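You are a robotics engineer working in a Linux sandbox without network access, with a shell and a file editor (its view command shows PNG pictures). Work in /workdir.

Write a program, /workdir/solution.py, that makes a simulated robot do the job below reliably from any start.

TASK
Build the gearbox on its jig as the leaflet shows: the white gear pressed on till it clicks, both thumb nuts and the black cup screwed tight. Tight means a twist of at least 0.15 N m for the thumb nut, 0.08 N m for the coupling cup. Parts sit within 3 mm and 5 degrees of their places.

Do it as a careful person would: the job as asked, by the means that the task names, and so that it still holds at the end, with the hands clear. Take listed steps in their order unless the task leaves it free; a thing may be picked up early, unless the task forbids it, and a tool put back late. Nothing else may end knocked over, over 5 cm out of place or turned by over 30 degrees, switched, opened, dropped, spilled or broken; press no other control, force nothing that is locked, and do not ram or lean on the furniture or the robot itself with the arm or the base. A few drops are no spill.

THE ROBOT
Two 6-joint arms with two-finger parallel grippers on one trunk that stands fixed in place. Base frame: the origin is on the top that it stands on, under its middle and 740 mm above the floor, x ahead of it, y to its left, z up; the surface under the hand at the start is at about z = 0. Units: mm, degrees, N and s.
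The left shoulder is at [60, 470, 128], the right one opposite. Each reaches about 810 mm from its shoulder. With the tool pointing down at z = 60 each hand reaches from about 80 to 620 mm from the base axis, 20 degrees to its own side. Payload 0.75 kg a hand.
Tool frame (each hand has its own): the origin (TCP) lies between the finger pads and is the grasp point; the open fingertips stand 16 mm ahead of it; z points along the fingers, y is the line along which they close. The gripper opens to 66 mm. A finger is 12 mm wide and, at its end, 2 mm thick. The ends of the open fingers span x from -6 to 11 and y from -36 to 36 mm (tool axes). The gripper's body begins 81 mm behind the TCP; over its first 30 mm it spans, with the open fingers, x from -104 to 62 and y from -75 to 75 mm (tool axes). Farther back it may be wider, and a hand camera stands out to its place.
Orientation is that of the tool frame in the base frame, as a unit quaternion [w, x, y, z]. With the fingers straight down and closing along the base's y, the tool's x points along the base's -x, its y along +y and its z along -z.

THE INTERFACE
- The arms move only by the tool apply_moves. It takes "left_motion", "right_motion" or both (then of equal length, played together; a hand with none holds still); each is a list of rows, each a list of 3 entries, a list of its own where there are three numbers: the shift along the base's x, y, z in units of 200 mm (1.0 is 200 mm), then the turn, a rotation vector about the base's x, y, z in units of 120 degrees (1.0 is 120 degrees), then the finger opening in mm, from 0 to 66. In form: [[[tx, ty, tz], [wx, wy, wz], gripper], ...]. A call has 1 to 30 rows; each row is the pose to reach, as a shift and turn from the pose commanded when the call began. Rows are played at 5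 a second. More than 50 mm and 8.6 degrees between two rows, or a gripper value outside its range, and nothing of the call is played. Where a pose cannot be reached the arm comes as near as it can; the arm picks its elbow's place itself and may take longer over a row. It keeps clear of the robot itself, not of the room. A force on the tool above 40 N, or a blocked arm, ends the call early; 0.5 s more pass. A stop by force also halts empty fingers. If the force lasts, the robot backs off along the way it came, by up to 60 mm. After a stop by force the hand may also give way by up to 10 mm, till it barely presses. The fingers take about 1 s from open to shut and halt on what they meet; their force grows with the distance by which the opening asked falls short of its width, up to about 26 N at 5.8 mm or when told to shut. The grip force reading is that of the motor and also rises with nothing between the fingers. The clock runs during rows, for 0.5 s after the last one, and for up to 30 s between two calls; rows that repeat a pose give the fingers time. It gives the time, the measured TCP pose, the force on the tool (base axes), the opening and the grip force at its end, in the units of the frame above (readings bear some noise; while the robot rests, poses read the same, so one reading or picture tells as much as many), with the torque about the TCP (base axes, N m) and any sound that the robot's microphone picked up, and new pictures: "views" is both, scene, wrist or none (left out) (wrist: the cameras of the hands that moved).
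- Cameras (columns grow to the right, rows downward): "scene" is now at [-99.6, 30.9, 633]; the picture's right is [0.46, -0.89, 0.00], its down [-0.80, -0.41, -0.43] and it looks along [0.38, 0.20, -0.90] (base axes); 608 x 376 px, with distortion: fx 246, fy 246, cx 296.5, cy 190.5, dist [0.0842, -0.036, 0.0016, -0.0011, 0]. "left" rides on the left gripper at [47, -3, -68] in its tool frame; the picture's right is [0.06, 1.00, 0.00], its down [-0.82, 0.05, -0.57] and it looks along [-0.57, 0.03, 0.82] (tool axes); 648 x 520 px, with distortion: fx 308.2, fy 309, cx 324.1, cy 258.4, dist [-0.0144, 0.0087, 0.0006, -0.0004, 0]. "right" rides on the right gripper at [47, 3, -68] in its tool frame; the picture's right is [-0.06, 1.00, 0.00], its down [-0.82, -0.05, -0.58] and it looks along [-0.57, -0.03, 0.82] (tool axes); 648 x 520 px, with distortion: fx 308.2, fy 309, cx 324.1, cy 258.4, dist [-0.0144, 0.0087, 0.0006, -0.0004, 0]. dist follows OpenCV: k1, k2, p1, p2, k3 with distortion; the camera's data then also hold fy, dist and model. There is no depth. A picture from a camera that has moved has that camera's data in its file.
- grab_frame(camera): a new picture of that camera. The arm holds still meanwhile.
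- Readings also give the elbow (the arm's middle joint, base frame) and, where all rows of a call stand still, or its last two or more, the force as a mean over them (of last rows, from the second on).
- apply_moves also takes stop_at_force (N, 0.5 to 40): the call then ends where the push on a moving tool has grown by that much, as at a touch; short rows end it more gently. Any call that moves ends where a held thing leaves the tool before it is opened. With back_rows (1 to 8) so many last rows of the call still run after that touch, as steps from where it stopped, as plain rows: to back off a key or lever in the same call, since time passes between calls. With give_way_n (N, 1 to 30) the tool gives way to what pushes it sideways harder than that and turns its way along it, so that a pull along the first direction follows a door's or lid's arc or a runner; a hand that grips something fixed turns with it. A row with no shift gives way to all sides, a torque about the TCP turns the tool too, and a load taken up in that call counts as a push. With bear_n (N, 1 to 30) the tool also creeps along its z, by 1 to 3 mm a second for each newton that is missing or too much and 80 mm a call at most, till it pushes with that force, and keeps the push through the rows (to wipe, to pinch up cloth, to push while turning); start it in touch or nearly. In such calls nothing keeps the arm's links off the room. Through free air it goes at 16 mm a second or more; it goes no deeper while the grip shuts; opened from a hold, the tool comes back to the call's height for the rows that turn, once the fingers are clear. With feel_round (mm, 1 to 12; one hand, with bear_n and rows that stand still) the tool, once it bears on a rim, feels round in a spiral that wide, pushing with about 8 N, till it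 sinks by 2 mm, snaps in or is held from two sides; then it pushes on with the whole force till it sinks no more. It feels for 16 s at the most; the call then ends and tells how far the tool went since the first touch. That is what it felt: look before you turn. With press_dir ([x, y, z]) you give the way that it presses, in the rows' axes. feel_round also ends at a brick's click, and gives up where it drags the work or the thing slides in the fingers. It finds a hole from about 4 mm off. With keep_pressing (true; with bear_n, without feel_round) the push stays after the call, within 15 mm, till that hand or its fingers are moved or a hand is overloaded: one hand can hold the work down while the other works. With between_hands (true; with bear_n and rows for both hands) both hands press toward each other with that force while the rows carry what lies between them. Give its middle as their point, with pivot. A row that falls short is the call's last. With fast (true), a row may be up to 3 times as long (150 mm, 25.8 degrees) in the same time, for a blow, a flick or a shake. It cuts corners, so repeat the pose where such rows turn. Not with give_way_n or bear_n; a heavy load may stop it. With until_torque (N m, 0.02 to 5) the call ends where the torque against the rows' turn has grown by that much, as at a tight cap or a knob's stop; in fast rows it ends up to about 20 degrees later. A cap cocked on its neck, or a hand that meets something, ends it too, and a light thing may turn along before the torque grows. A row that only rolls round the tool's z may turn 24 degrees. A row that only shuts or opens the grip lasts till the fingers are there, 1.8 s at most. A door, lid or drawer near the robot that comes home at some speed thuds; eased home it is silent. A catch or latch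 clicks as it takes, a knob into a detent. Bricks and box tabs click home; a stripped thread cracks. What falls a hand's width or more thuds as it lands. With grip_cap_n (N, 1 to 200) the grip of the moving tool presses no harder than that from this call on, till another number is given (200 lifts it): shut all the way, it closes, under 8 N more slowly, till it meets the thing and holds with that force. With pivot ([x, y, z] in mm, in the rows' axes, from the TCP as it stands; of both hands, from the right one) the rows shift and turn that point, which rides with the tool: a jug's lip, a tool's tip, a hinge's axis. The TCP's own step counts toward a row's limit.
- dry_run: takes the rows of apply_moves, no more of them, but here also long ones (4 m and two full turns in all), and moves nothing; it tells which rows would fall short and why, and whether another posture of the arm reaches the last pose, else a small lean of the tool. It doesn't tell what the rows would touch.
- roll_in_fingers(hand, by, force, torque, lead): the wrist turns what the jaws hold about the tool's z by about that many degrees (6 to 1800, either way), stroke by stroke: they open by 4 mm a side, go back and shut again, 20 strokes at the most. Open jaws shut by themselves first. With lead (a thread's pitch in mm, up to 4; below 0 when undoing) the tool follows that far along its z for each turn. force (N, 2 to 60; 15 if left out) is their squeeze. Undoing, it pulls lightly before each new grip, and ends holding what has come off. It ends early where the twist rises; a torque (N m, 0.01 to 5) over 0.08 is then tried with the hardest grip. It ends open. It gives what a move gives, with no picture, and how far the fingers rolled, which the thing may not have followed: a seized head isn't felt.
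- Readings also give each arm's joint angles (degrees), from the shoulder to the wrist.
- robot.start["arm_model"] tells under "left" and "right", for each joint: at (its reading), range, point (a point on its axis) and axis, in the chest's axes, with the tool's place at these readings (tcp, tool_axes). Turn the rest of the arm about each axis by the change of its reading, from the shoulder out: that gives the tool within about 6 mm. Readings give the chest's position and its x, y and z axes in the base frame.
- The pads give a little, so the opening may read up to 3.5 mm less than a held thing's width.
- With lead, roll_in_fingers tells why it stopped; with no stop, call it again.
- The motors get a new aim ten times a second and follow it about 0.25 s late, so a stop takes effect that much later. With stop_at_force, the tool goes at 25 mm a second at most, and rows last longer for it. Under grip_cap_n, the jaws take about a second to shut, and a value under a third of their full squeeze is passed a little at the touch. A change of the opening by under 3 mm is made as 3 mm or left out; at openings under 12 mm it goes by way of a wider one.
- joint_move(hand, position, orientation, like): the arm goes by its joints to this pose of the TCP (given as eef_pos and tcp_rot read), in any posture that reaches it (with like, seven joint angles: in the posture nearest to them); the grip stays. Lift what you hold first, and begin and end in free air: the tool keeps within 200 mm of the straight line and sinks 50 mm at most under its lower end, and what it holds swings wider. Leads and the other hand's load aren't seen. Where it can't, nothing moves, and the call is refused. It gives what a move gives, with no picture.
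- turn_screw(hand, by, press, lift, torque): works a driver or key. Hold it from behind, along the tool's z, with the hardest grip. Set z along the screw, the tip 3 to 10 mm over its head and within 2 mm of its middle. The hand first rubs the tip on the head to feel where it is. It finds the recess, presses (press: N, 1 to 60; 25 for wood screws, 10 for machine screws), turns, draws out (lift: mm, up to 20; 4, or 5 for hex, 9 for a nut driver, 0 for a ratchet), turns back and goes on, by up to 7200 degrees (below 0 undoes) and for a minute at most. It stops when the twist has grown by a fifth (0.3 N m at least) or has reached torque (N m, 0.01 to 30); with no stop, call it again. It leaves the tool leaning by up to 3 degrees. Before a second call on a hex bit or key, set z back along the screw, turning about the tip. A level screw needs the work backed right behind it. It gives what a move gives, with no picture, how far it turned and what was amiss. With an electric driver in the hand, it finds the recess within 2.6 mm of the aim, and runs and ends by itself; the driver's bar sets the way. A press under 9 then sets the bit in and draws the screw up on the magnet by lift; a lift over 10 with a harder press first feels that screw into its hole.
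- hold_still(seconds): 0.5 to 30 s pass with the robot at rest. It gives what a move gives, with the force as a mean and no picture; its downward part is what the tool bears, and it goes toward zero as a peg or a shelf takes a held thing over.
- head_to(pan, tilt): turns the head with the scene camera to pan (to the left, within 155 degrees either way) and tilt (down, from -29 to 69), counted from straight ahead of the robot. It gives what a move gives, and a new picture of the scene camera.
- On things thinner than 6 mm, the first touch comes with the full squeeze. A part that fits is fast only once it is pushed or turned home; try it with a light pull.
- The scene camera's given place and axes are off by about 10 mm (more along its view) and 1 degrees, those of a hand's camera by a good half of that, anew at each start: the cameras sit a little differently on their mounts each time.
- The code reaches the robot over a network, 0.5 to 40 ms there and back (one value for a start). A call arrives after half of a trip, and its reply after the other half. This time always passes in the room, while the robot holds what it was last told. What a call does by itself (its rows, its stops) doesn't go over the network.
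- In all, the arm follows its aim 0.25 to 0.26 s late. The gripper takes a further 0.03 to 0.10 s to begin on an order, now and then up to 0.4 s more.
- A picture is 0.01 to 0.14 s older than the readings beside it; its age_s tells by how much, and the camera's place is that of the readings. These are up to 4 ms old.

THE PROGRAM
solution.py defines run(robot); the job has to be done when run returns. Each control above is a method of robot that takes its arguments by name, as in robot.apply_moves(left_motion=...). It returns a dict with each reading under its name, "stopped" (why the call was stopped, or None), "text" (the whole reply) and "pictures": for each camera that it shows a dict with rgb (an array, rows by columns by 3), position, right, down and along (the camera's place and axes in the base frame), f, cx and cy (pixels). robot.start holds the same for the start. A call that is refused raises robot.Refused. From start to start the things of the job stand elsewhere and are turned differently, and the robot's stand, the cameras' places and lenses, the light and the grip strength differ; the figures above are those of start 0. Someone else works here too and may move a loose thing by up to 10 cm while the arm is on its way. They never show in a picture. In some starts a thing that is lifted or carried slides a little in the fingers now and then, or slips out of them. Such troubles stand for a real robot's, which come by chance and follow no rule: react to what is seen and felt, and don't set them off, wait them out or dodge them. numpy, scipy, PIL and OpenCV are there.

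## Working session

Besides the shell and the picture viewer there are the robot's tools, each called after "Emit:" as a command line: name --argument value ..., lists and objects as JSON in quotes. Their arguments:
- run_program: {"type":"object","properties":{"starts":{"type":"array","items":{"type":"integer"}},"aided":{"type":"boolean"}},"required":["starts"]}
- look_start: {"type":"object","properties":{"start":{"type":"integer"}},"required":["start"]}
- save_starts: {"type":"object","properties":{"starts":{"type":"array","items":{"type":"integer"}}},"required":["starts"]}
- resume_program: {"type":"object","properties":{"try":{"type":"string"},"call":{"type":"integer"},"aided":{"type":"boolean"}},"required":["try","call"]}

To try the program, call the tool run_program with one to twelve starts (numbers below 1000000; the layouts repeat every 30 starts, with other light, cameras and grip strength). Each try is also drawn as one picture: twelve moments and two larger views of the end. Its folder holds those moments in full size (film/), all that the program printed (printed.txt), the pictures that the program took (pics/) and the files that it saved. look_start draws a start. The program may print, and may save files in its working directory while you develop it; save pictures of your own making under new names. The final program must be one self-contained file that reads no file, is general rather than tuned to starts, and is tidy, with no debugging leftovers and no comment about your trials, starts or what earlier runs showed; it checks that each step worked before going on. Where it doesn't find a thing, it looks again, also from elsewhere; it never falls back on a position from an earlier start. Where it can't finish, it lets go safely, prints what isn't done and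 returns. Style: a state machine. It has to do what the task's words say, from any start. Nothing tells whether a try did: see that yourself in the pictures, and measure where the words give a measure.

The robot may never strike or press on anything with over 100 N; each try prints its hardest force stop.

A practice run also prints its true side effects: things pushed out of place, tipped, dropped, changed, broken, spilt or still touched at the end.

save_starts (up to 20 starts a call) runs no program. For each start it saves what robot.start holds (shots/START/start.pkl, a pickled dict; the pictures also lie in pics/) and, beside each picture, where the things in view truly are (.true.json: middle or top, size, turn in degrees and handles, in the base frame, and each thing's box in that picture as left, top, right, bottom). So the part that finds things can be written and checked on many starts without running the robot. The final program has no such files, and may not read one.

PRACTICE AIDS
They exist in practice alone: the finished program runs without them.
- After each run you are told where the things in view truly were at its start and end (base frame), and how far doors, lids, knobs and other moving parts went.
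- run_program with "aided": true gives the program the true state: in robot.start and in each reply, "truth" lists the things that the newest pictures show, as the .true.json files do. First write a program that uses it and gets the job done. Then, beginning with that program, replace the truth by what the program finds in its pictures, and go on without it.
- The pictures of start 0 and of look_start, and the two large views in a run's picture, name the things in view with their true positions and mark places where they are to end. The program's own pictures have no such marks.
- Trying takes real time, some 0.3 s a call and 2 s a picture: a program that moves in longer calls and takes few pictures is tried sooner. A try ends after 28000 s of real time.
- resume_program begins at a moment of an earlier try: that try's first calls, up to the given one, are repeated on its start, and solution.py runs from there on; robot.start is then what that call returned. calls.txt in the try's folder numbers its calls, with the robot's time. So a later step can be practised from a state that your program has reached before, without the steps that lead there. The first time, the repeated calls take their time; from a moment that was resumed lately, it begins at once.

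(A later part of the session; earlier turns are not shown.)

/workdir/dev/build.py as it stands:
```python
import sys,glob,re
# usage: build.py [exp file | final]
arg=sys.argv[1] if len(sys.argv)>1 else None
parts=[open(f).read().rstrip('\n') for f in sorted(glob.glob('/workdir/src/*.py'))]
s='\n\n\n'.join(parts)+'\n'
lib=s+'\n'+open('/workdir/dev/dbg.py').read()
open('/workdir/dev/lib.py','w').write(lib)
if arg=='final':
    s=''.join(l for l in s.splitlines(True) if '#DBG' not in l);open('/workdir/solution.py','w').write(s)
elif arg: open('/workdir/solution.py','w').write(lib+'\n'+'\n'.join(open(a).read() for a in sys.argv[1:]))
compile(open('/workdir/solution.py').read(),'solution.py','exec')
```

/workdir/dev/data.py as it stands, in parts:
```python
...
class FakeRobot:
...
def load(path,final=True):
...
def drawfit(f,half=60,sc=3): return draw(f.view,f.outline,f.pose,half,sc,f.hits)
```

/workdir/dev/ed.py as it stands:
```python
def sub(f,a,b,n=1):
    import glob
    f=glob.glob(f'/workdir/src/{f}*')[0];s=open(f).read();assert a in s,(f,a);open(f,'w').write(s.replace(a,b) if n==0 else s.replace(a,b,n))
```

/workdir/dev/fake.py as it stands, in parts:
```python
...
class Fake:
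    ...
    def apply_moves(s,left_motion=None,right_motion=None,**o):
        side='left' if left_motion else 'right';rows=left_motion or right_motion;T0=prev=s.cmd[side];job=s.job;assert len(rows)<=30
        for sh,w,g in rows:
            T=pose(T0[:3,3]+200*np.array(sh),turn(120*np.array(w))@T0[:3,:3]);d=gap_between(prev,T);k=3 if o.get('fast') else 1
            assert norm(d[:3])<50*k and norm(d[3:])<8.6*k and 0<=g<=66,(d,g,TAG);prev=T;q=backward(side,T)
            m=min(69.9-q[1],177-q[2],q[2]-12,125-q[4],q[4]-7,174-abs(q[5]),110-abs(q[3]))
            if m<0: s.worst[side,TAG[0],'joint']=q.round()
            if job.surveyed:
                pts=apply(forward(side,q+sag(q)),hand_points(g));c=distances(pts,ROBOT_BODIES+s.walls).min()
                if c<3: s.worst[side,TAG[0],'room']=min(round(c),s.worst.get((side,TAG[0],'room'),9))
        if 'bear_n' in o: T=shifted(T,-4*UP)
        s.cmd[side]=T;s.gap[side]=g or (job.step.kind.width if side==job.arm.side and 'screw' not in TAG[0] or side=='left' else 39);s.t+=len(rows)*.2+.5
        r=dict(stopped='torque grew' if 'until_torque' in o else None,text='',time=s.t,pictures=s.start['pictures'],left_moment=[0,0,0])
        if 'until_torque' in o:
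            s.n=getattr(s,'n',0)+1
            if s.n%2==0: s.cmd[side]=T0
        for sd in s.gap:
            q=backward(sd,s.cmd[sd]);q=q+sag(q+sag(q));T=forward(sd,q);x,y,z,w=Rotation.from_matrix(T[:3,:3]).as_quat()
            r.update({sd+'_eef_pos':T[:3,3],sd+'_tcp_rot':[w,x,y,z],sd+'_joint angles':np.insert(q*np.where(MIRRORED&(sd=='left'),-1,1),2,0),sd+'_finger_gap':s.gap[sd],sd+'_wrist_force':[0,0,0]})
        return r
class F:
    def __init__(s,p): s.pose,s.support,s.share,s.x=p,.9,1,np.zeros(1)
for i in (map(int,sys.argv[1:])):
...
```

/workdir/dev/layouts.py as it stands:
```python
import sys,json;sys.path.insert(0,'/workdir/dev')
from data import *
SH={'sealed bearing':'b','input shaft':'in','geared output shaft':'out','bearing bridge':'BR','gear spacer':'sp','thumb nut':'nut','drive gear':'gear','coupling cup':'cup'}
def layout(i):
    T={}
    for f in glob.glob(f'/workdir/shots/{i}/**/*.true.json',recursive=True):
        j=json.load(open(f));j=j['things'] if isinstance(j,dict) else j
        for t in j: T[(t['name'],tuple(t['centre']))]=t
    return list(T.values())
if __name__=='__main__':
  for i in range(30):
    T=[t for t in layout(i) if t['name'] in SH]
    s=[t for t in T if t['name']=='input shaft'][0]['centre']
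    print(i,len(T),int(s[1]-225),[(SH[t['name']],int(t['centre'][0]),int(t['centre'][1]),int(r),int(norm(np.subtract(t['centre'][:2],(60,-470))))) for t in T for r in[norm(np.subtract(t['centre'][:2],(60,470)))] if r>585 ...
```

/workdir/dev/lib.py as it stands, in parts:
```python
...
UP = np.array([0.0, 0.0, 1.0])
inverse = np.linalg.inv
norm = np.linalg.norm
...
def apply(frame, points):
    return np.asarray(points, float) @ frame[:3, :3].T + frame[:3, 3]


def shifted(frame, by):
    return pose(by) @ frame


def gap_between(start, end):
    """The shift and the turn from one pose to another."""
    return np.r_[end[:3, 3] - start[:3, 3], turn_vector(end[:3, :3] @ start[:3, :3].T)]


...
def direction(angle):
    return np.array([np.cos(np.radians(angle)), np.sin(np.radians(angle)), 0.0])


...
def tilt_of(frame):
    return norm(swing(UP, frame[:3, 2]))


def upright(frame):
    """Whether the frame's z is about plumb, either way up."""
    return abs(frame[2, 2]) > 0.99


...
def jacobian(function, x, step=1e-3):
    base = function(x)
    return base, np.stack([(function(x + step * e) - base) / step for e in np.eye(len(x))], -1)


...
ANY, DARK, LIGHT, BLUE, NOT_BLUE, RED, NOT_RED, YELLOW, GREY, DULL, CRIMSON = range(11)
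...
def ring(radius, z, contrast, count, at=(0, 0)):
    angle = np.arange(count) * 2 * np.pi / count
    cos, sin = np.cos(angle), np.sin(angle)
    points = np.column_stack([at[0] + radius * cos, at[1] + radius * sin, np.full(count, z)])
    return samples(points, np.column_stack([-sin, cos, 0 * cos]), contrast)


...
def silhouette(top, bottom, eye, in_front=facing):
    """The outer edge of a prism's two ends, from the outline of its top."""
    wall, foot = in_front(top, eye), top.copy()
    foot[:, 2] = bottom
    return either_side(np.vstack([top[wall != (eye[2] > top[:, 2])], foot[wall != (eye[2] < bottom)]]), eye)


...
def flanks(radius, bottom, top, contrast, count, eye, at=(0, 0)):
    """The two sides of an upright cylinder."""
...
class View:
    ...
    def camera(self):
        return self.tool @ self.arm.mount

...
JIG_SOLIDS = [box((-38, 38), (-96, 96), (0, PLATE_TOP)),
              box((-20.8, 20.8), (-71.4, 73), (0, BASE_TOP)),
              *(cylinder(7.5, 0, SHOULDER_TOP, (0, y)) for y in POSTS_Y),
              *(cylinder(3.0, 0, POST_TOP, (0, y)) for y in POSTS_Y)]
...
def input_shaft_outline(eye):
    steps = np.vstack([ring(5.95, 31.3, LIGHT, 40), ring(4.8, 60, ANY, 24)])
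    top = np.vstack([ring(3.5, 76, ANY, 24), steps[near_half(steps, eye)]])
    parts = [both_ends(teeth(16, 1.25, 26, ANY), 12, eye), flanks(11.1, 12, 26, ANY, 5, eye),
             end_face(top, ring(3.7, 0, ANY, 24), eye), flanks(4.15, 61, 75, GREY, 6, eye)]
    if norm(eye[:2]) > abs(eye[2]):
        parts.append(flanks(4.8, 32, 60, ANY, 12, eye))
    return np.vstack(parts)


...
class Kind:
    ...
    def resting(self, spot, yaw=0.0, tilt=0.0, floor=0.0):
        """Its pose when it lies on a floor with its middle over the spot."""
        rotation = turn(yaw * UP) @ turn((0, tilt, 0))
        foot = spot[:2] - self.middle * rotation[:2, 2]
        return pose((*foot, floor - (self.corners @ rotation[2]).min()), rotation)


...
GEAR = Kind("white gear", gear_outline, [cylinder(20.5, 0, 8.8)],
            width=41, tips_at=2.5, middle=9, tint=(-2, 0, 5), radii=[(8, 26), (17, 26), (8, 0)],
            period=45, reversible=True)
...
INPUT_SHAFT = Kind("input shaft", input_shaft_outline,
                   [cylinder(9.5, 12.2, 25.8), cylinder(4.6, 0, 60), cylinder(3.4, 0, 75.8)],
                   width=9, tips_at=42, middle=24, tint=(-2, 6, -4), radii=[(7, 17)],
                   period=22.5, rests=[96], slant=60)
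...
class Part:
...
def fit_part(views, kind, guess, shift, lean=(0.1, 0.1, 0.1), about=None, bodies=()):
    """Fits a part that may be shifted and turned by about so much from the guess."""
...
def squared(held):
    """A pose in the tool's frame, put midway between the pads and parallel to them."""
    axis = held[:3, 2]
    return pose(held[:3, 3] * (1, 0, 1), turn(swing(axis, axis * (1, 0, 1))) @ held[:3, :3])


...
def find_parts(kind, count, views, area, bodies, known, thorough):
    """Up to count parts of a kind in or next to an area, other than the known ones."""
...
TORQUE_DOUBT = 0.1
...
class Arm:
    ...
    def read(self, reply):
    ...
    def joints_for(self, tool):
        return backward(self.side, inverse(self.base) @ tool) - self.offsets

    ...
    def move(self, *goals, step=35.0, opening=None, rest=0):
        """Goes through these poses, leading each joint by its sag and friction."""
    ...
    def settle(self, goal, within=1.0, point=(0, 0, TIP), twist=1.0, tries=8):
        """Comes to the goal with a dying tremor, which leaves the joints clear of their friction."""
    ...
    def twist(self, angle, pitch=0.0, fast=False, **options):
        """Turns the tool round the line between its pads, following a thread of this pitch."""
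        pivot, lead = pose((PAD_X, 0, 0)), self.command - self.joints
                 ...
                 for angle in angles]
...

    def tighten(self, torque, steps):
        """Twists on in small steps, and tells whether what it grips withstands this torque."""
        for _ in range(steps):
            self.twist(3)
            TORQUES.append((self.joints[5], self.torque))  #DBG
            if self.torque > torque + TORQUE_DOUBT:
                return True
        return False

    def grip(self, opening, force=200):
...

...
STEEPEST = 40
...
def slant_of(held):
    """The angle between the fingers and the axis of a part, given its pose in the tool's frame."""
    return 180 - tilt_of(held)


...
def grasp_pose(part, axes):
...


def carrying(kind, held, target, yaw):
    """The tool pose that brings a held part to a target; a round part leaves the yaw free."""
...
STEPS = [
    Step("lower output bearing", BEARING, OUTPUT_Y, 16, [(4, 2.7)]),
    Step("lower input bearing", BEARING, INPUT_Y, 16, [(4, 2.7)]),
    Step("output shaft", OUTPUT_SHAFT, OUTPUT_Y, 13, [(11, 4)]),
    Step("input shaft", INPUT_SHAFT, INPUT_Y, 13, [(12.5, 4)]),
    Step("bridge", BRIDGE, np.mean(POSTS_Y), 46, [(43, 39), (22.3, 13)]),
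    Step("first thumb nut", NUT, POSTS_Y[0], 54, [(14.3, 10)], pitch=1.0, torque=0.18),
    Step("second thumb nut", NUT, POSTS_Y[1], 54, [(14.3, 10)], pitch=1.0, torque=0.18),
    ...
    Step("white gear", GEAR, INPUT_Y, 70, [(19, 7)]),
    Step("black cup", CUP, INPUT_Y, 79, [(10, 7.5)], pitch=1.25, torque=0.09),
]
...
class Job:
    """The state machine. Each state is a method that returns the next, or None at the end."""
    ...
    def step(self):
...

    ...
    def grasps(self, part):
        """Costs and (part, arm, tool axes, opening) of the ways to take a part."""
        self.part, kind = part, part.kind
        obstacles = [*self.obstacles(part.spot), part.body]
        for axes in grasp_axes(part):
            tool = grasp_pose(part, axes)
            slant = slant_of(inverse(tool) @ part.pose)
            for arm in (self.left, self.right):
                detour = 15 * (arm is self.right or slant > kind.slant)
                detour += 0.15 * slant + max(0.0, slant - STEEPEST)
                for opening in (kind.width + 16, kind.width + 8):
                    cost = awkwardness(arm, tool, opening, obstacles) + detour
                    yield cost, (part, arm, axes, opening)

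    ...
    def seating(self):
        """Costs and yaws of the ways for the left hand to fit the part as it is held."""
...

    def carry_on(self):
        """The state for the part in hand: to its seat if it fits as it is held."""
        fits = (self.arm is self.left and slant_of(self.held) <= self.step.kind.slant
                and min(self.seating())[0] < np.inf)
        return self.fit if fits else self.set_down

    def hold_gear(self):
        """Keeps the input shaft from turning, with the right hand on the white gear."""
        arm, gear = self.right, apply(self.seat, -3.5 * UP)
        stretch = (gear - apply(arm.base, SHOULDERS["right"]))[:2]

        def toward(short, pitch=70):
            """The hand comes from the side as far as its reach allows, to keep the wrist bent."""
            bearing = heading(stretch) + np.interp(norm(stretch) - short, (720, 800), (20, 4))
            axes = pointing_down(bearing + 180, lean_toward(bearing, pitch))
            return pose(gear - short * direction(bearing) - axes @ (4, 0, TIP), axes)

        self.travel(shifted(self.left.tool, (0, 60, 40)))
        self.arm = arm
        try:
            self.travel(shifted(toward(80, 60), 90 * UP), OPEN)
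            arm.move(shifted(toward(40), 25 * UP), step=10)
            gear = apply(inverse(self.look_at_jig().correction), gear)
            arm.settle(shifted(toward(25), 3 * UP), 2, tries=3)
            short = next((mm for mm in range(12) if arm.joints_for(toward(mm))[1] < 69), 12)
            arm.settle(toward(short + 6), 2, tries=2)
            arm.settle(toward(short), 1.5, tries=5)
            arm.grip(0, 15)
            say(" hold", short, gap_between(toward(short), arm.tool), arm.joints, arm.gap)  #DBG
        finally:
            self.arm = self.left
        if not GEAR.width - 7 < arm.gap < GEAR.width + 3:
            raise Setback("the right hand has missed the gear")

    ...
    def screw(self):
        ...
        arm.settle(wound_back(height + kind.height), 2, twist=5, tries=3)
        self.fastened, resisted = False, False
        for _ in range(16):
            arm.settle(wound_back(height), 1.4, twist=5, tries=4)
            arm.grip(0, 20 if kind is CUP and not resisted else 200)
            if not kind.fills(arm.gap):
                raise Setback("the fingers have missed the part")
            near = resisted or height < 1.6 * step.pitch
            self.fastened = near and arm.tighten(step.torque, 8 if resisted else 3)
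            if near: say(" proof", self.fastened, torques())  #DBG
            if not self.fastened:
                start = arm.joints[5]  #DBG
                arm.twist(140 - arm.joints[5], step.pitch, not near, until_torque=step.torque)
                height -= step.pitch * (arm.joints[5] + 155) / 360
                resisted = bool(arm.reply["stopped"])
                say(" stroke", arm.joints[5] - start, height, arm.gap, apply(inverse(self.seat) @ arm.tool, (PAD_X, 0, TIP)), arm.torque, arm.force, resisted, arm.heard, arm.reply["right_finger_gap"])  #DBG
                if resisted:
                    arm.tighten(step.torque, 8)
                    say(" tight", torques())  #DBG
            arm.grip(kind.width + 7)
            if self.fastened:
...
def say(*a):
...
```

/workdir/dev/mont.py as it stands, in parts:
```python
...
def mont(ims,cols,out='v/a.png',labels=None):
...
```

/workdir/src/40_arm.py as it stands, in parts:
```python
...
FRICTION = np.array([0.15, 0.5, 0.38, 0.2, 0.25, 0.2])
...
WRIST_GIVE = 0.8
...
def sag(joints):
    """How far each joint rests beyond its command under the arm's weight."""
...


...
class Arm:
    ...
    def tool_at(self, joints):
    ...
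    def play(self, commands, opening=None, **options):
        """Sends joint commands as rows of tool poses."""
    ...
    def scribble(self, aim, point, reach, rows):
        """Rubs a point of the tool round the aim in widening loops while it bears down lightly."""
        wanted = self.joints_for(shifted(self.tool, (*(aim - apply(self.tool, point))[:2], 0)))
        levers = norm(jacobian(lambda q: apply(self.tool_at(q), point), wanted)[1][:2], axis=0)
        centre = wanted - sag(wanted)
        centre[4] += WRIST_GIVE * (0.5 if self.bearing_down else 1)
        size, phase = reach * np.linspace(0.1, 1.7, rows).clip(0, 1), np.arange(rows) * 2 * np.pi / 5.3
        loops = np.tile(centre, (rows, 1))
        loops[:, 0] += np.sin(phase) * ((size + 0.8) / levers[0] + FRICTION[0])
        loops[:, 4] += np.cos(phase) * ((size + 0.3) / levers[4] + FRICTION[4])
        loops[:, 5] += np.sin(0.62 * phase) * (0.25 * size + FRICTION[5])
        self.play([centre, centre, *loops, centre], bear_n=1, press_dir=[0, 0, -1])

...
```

```bash
cd /workdir && python - <<'E'
import sys;sys.path.insert(0,'dev')
from ed import sub
sub('60','apply(self.seat, -3.5 * UP)','apply(self.seat, -4.5 * UP)')
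sub('60','''            short = next((mm for mm in range(12) if arm.joints_for(toward(mm))[1] < 69), 12)
            arm.settle(toward(short + 6), 2, tries=2)
            arm.settle(toward(short), 1.5, tries=5)
            arm.grip(0, 15)
            say(" hold", short, gap_between(toward(short), arm.tool), arm.joints, arm.gap)  #DBG
''','''            short = next((mm for mm in range(16) if arm.joints_for(toward(mm))[1] < 69.5), 16)
            goal = toward(short)
            arm.move(goal, step=4, rest=2)
            say(" reach", gap_between(goal, arm.tool)[:3])  #DBG
            arm.move(shifted(goal, (goal - arm.tool)[2, 3] * UP), rest=2)
            arm.grip(0, 15)
            say(" hold", short, gap_between(goal, arm.tool)[:3], arm.joints, arm.gap)  #DBG
''')
sub('60','if not GEAR.width - 7 < arm.gap < GEAR.width + 3:','if not GEAR.width - 3 - short < arm.gap < GEAR.width + 3:')
sub('60','pitch=1.0, torque=0.18','pitch=1.0, torque=0.15',0)
sub('60','pitch=1.25, torque=0.09','pitch=1.25, torque=0.08')
sub('60','until_torque=step.torque)','until_torque=1.4 * step.torque)')
sub('60','8 if resisted else 3)','8 if resisted else 4)')
sub('40','''        for _ in range(steps):
            self.twist(3)
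''','''        for _ in range(steps):
            before = self.torque
            self.twist(3)
''')
sub('40','if self.torque > torque + TORQUE_DOUBT:','if min(before, self.torque) > torque + TORQUE_DOUBT:')
# after three failed tries the part is taken anew
sub('60','''        fits = (self.arm is self.left and slant_of(self.held) <= self.step.kind.slant
                and min(self.seating())[0] < np.inf)
''','''        fits = (self.arm is self.left and slant_of(self.held) <= self.step.kind.slant
                and self.visits[self.fit] < 5 * (1 + self.visits[self.set_down])
                and min(self.seating())[0] < np.inf)
''')
sub('60','''            slant = slant_of(inverse(tool) @ part.pose)
''','''            held = inverse(tool) @ part.pose
            slant, end_on = slant_of(held), kind is INPUT_SHAFT and held[0, 2] > 0.1
''')
sub('60','detour += 0.15 * slant + max(0.0, slant - STEEPEST)','detour += 0.15 * slant + max(0.0, slant - STEEPEST) + 16 * end_on')
s=open('dev/fake.py').read()
s=s.replace("left_moment=[0,0,0])","left_moment=[0,0,0.3],right_moment=[0,0,0])").replace("s.pose,s.support,s.share,s.x=p,.9,1,np.zeros(1)","s.pose,s.support,s.share,s.x,s.evidence=p,.9,1,np.zeros(1),50").replace("if s.n%2==0: s.cmd[side]=T0","pass")
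open('dev/fake.py','w').write(s)
E
python dev/build.py; cat > dev/t5.py <<'E'
import sys;sys.path.insert(0,'dev')
from data import *
import lib,re
os.chdir('/tmp')
# lying input shaft: which grasp, and can it be seated?
d=load('029_start9');st=d['states'][133];job=Job(FakeRobot(d['start']))
K={s.kind.name:s.kind for s in STEPS};P=lambda p:p and Part(K[p[0]],*p[1:])
for a in(job.left,job.right): a.base,a.offsets,a.mount,a.command,a.opening,a.heard=st['arms'][a.side]
job.jig=st['jig'];job.steps=job.steps[-st['steps']:];job.loose=[P(p) for p in st['loose'] if p[0]!='input shaft'];job.fitted=[P(p) for p in st['fitted']]
for spot in ((230,200),(420,200),(300,330)):
  for yaw in range(0,360,90):
    part=Part(INPUT_SHAFT,INPUT_SHAFT.resting(np.array(spot,float),yaw,96));c,(p,arm,axes,op)=min(job.grasps(part),key=lambda o:o[0])
    job.held=squared(inverse(grasp_pose(part,axes))@part.pose);sc,y=min(job.seating())
    print(spot,yaw,round(c,1),arm.side,round(slant_of(job.held)),round(job.held[0,2],1),'seat',round(sc,1),y,job.left.joints_for(carrying(INPUT_SHAFT,job.held,job.seat,y)).round())
# close views of the lying shaft and checks
for run in ('029_start9','029_start23','029_start8','029_start14'):
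  d=load(run,False)
  for m in re.finditer(r'\[(\d+)\]\s+close .*input shaft',open(f'/workdir/runs/{run}/out.txt').read()):
    v=[v for v in d['V'] if v.call==int(m[1])][0];G=v.extra['fits'][-1][1][-1];f=fit_part([v],INPUT_SHAFT,G,(8,8,.5),(.5,.5,.1 if upright(G) else 6))
    t=[t for t in v.truth if t['name']=='input shaft'][0];print(run,m[1],round(f.support,2),(apply(f.pose,38*UP)-apply(d['W'],t['centre'])).round(1),t['tilt'],(apply(G,38*UP)-apply(d['W'],t['centre'])).round(1))
E
python dev/t5.py
```

```text
(230, 200) 0 62.5 left 72 -1.0 seat 2.1 0 [ -77.   18.  133.   95.   67. -151.]
(230, 200) 90 21.5 left 51 -0.8 seat 2.2 0 [ -70.    8.  129.   75.   49. -125.]
(230, 200) 180 21.5 left 51 -0.8 seat 2.2 0 [ -70.    8.  129.   75.   49. -125.]
(230, 200) 270 21.3 left 51 -0.8 seat 2.2 0 [ -70.    8.  129.   75.   49. -125.]
(420, 200) 0 98.6 left 105 -1.0 seat inf -180 [-31.  69.  54. -61. 145. 129.]
(420, 200) 90 22.0 left 51 -0.8 seat 2.2 0 [ -70.    8.  129.   75.   49. -125.]
(420, 200) 180 57.9 left 54 0.8 seat 1.4 -180 [-72.  10. 131.  79.  52.  49.]
(420, 200) 270 21.8 left 51 -0.8 seat 2.2 0 [ -70.    8.  129.   75.   49. -125.]
(300, 330) 0 28.2 left 57 -0.8 seat 2.3 0 [ -73.   10.  131.   83.   53. -133.]
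(300, 330) 90 34.4 left 51 -0.8 seat 2.2 0 [ -70.    8.  129.   75.   49. -125.]
(300, 330) 180 21.5 left 51 -0.8 seat 2.2 0 [ -70.    8.  129.   75.   49. -125.]
(300, 330) 270 60.6 left 72 -1.0 seat 2.1 0 [ -77.   18.  133.   95.   67. -151.]
029_start9 135 0.82 [ 0.6  0.2 -4.2] 0 [ 0.7  0.1 -4.5]
029_start9 184 0.47 [ 4.2  4.8 -0.1] 97 [6.7 8.3 0.1]
029_start9 343 0.47 [-4.9  4.5  0.1] 8 [ 0.9 -0.5  0.2]
029_start23 143 0.88 [-1.3  0.5 -0.1] 0 [-1.3  0.5 -0.2]
029_start8 152 0.83 [-1.9  0.3  0.2] 0 [-1.7  0.2  0. ]
029_start14 131 0.76 [-2.6  0.6 -0.1] 0 [-2.6  0.6 -0.1]
```

```bash
cd /workdir && cat > dev/t6.py <<'E'
import sys;sys.path.insert(0,'dev')
from data import *
d=load('029_start9',False);V={v.call:v for v in d['V']};v=V[184];G=v.extra['fits'][-1][1][-1];t=[t for t in v.truth if t['name']=='input shaft'][0]
G=shifted(G,apply(d['W'],t['centre'])-apply(G,38*UP));ims=[];lab=[]
for c in [184]+[c for c in V if 173<c<184]:
    f=fit_part([V[c]],INPUT_SHAFT,G,(2,2,.5),(.5,.5,6));f2=fit_part([V[c]],INPUT_SHAFT,shifted(G,(3,-3,0)),(8,8,.5),(.5,.5,6));print(c,f.support,f.x,f2.support,f2.x)
    half=308/norm(V[c].camera[:3,3]-G[:3,3])*48;ims.append(drawfit(f,half,300/half)[:600,:600]);lab.append(str(c))
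mont(ims[:2],2,'v/a.png',lab)
E
python dev/t6.py
```

```text
184 0.6923076923076923 [-0.71 -2.1   0.39  0.36 -0.24 -0.62 -1.95] 0.6837606837606838 [-3.44  1.21  0.22  0.07 -0.06  0.16  5.31]
176 0.0 [0. 0. 0. 0. 0. 0. 0.] 0.0 [0. 0. 0. 0. 0. 0. 0.]Traceback (most recent call last):
  File "/workdir/dev/t6.py", line 7, in <module>
    half=308/norm(V[c].camera[:3,3]-G[:3,3])*48;ims.append(drawfit(f,half,300/half)[:600,:600]);lab.append(str(c))
                                                           ~~~~~~~^^^^^^^^^^^^^^^^^
  File "/workdir/dev/data.py", line 34, in drawfit
    def drawfit(f,half=60,sc=3): return draw(f.view,f.outline,f.pose,half,sc,f.hits)
                                             ^^^^^^
AttributeError: 'Fit' object has no attribute 'view'. Did you mean: 'views'?
```

View /workdir/v/a.png

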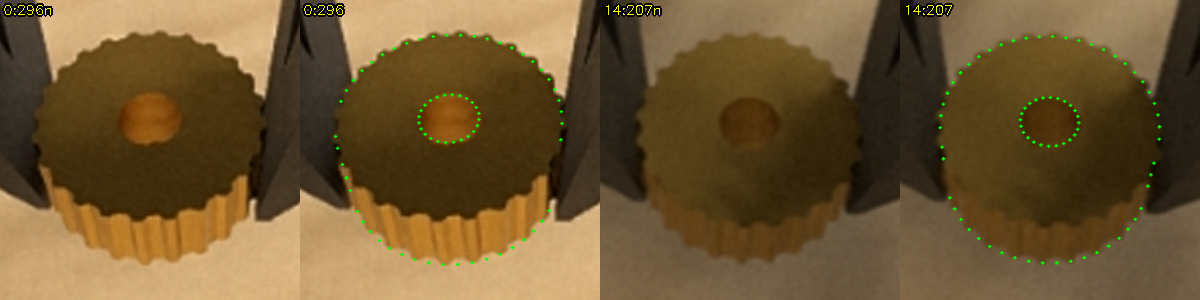

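```bash
cd /workdir && sed -i 's/^    half=308/    if f.support==0: continue\n    half=308/; s/;print(c,f.support,f.x,f2.support,f2.x)/;print(c,round(f.support,2),round(f2.support,2),f2.x[:2])/' dev/t6.py && python dev/t6.py
```

```text
184 0.69 0.68 [-3.44  1.21]
176 0.0 0.0 [0. 0.]
178 0.5 0.48 [-3.51  2.97]
180 0.63 0.57 [0.67 6.82]
182 0.62 0.68 [-2.35  2.29]
```

View /workdir/v/a.png

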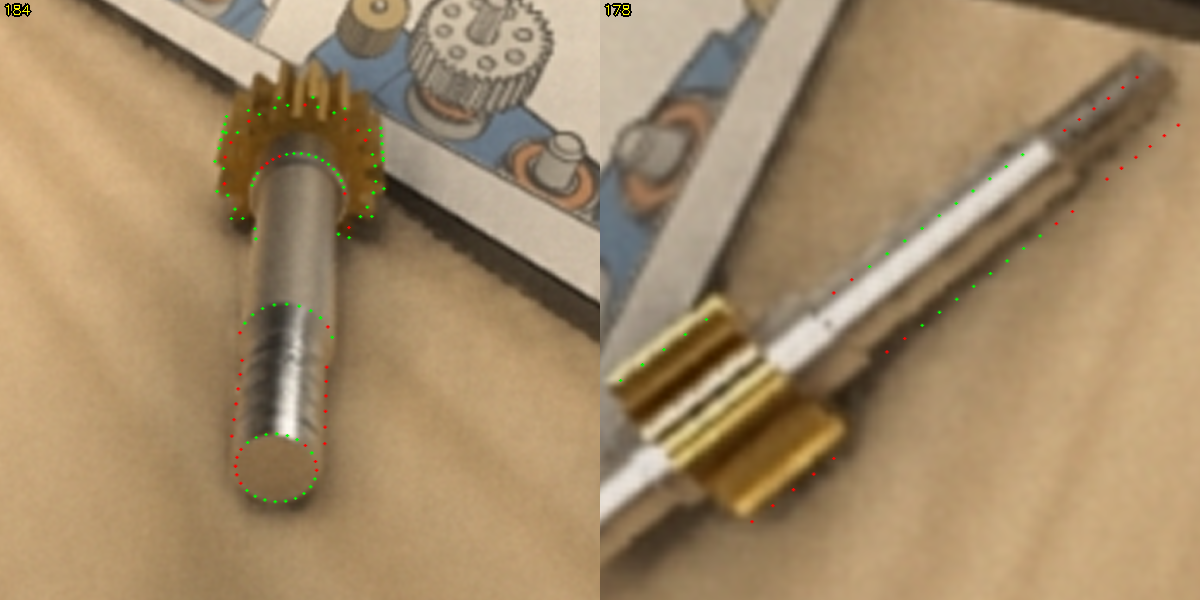

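```bash
cd /workdir && python - <<'E'
import sys;sys.path.insert(0,'dev')
from ed import sub
sub('35','''        parts.append(flanks(4.8, 32, 60, ANY, 12, eye))
''','''        parts += [flanks(4.8, 32, 60, ANY, 12, eye), silhouette(ring(10, 26, YELLOW, 24), 12, eye)]
''')
s=open('src/40_arm.py').read();a=s.index('        levers = norm(');b=s.index('        self.play([centre, centre')
s=s[:a]+'''        slopes = jacobian(lambda joints: apply(self.tool_at(joints), point), wanted)[1]
        outward = direction(wanted[0]) @ slopes
        wrist = 3 if abs(outward[3]) > abs(outward[4]) else 4
        centre = wanted - sag(wanted)
        centre[4] += WRIST_GIVE * np.cos(np.radians(wanted[3])) * (0.5 if self.bearing_down else 1)
        size = reach * np.linspace(0.1, 1.7, rows).clip(0, 1)
        phase = np.arange(rows) * 2 * np.pi / 5.3
        loops = np.tile(centre, (rows, 1))
        loops[:, 0] += np.sin(phase) * ((size + 0.8) / norm(slopes[:, 0]) + FRICTION[0])
        loops[:, wrist] += np.cos(phase) * ((size + 0.3) / abs(outward[wrist]) + FRICTION[wrist])
        loops[:, 5] += np.sin(0.62 * phase) * (0.25 * size + FRICTION[5])
'''+s[b:];open('src/40_arm.py','w').write(s)
E
python dev/build.py; python dev/t6.py; cat > dev/t7.py <<'E'
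import sys;sys.path.insert(0,'dev')
from data import *
import re
d=load('029_start9',False);V=[v for v in d['V'] if 173<v.call<183];t=[t for t in V[-1].truth if t['name']=='input shaft'][0];c=apply(d['W'],t['centre'])
for p in find_parts(INPUT_SHAFT,1,V,[(166,486),(30,350)],[(d['jig'],JIG_SOLIDS)],[],True): print(p.support,apply(p.pose,38*UP)-c,tilt_of(p.pose))
# joint drift in feeling rounds
for r in sorted(glob.glob('runs/029_*'))[:5]:
    L=pickle.load(open(r+'/log.pkl','rb'))['log'];A=[[],[]];prev=None
    for m in re.finditer(r'\[(\d+)\]\s+(scr|dip)',open(r+'/out.txt').read()):
        k=int(m[1])-1
        if m[2]=='scr' and prev: A[prev=='scr'].append([*(L[k]['q']-L[k-1]['q']),*(L[k]['tool']-L[k-1]['tool'])[:3,3],tilt_of(L[k]['tool'])-180])
        prev=m[2]
    print(np.median(A[0],0),np.median(A[1],0))
E
python dev/t7.py
```

```text
184 0.69 0.68 [-3.44  1.21]
176 0.0 0.0 [0. 0.]
178 0.52 0.52 [-4.07  0.27]
180 0.6 0.61 [-2.95  2.99]
182 0.66 0.6 [-5.1   3.25]
0.6739681050656661 [1.47 0.49 0.21] 95.99919618309856
[ 0.04  0.15  0.84  0.03 -1.08  0.1  -0.35  0.57 -4.6  -1.04] [ 0.01  0.51  0.57  0.01 -0.64  0.05 -0.32  0.39 -5.21 -1.46]
[ 0.02  0.29  0.64  0.03 -1.1   0.03  0.37  0.02 -4.84 -1.39] [ 0.    0.39  0.53  0.   -0.86 -0.11 -0.42  0.26 -5.32 -1.06]
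[ 0.06  0.02  0.94 -0.07 -1.36  0.23 -0.11  0.62 -5.73 -1.98] [-0.01  0.22  0.57 -0.02 -1.17  0.09 -0.42  0.4  -5.95 -1.  ]
[ 0.08  0.31  0.66 -0.03 -1.07  0.2   0.35  0.51 -4.55 -1.15] [-0.07  0.4   0.46  0.03 -0.7  -0.11 -0.16 -0.18 -4.84 -0.94]
[ 0.02 -0.01  0.95 -0.01 -1.44  0.12 -0.03  0.42 -5.63 -1.76] [-0.05  0.32  0.35 -0.01 -0.51  0.05 -0.31  0.01 -4.63 -1.16]
```

```bash
cd /workdir && export OMP_NUM_THREADS=1; (python dev/fake.py 3 > v/h0.txt 2>&1 & python dev/fake.py 28 > v/h1.txt 2>&1; wait); tail -n 5 v/h0.txt v/h1.txt | cut -c1-400; python dev/build.py dev/none.py
```

```text
==> v/h0.txt <==
3 402 713 38 ok ['black cup'] {('right', 'screw black cup', 'joint'): array([ 68.,  53.,  51.,  50.,   7., 128.])}

==> v/h1.txt <==
28 379 666 35 ok [] {}
```

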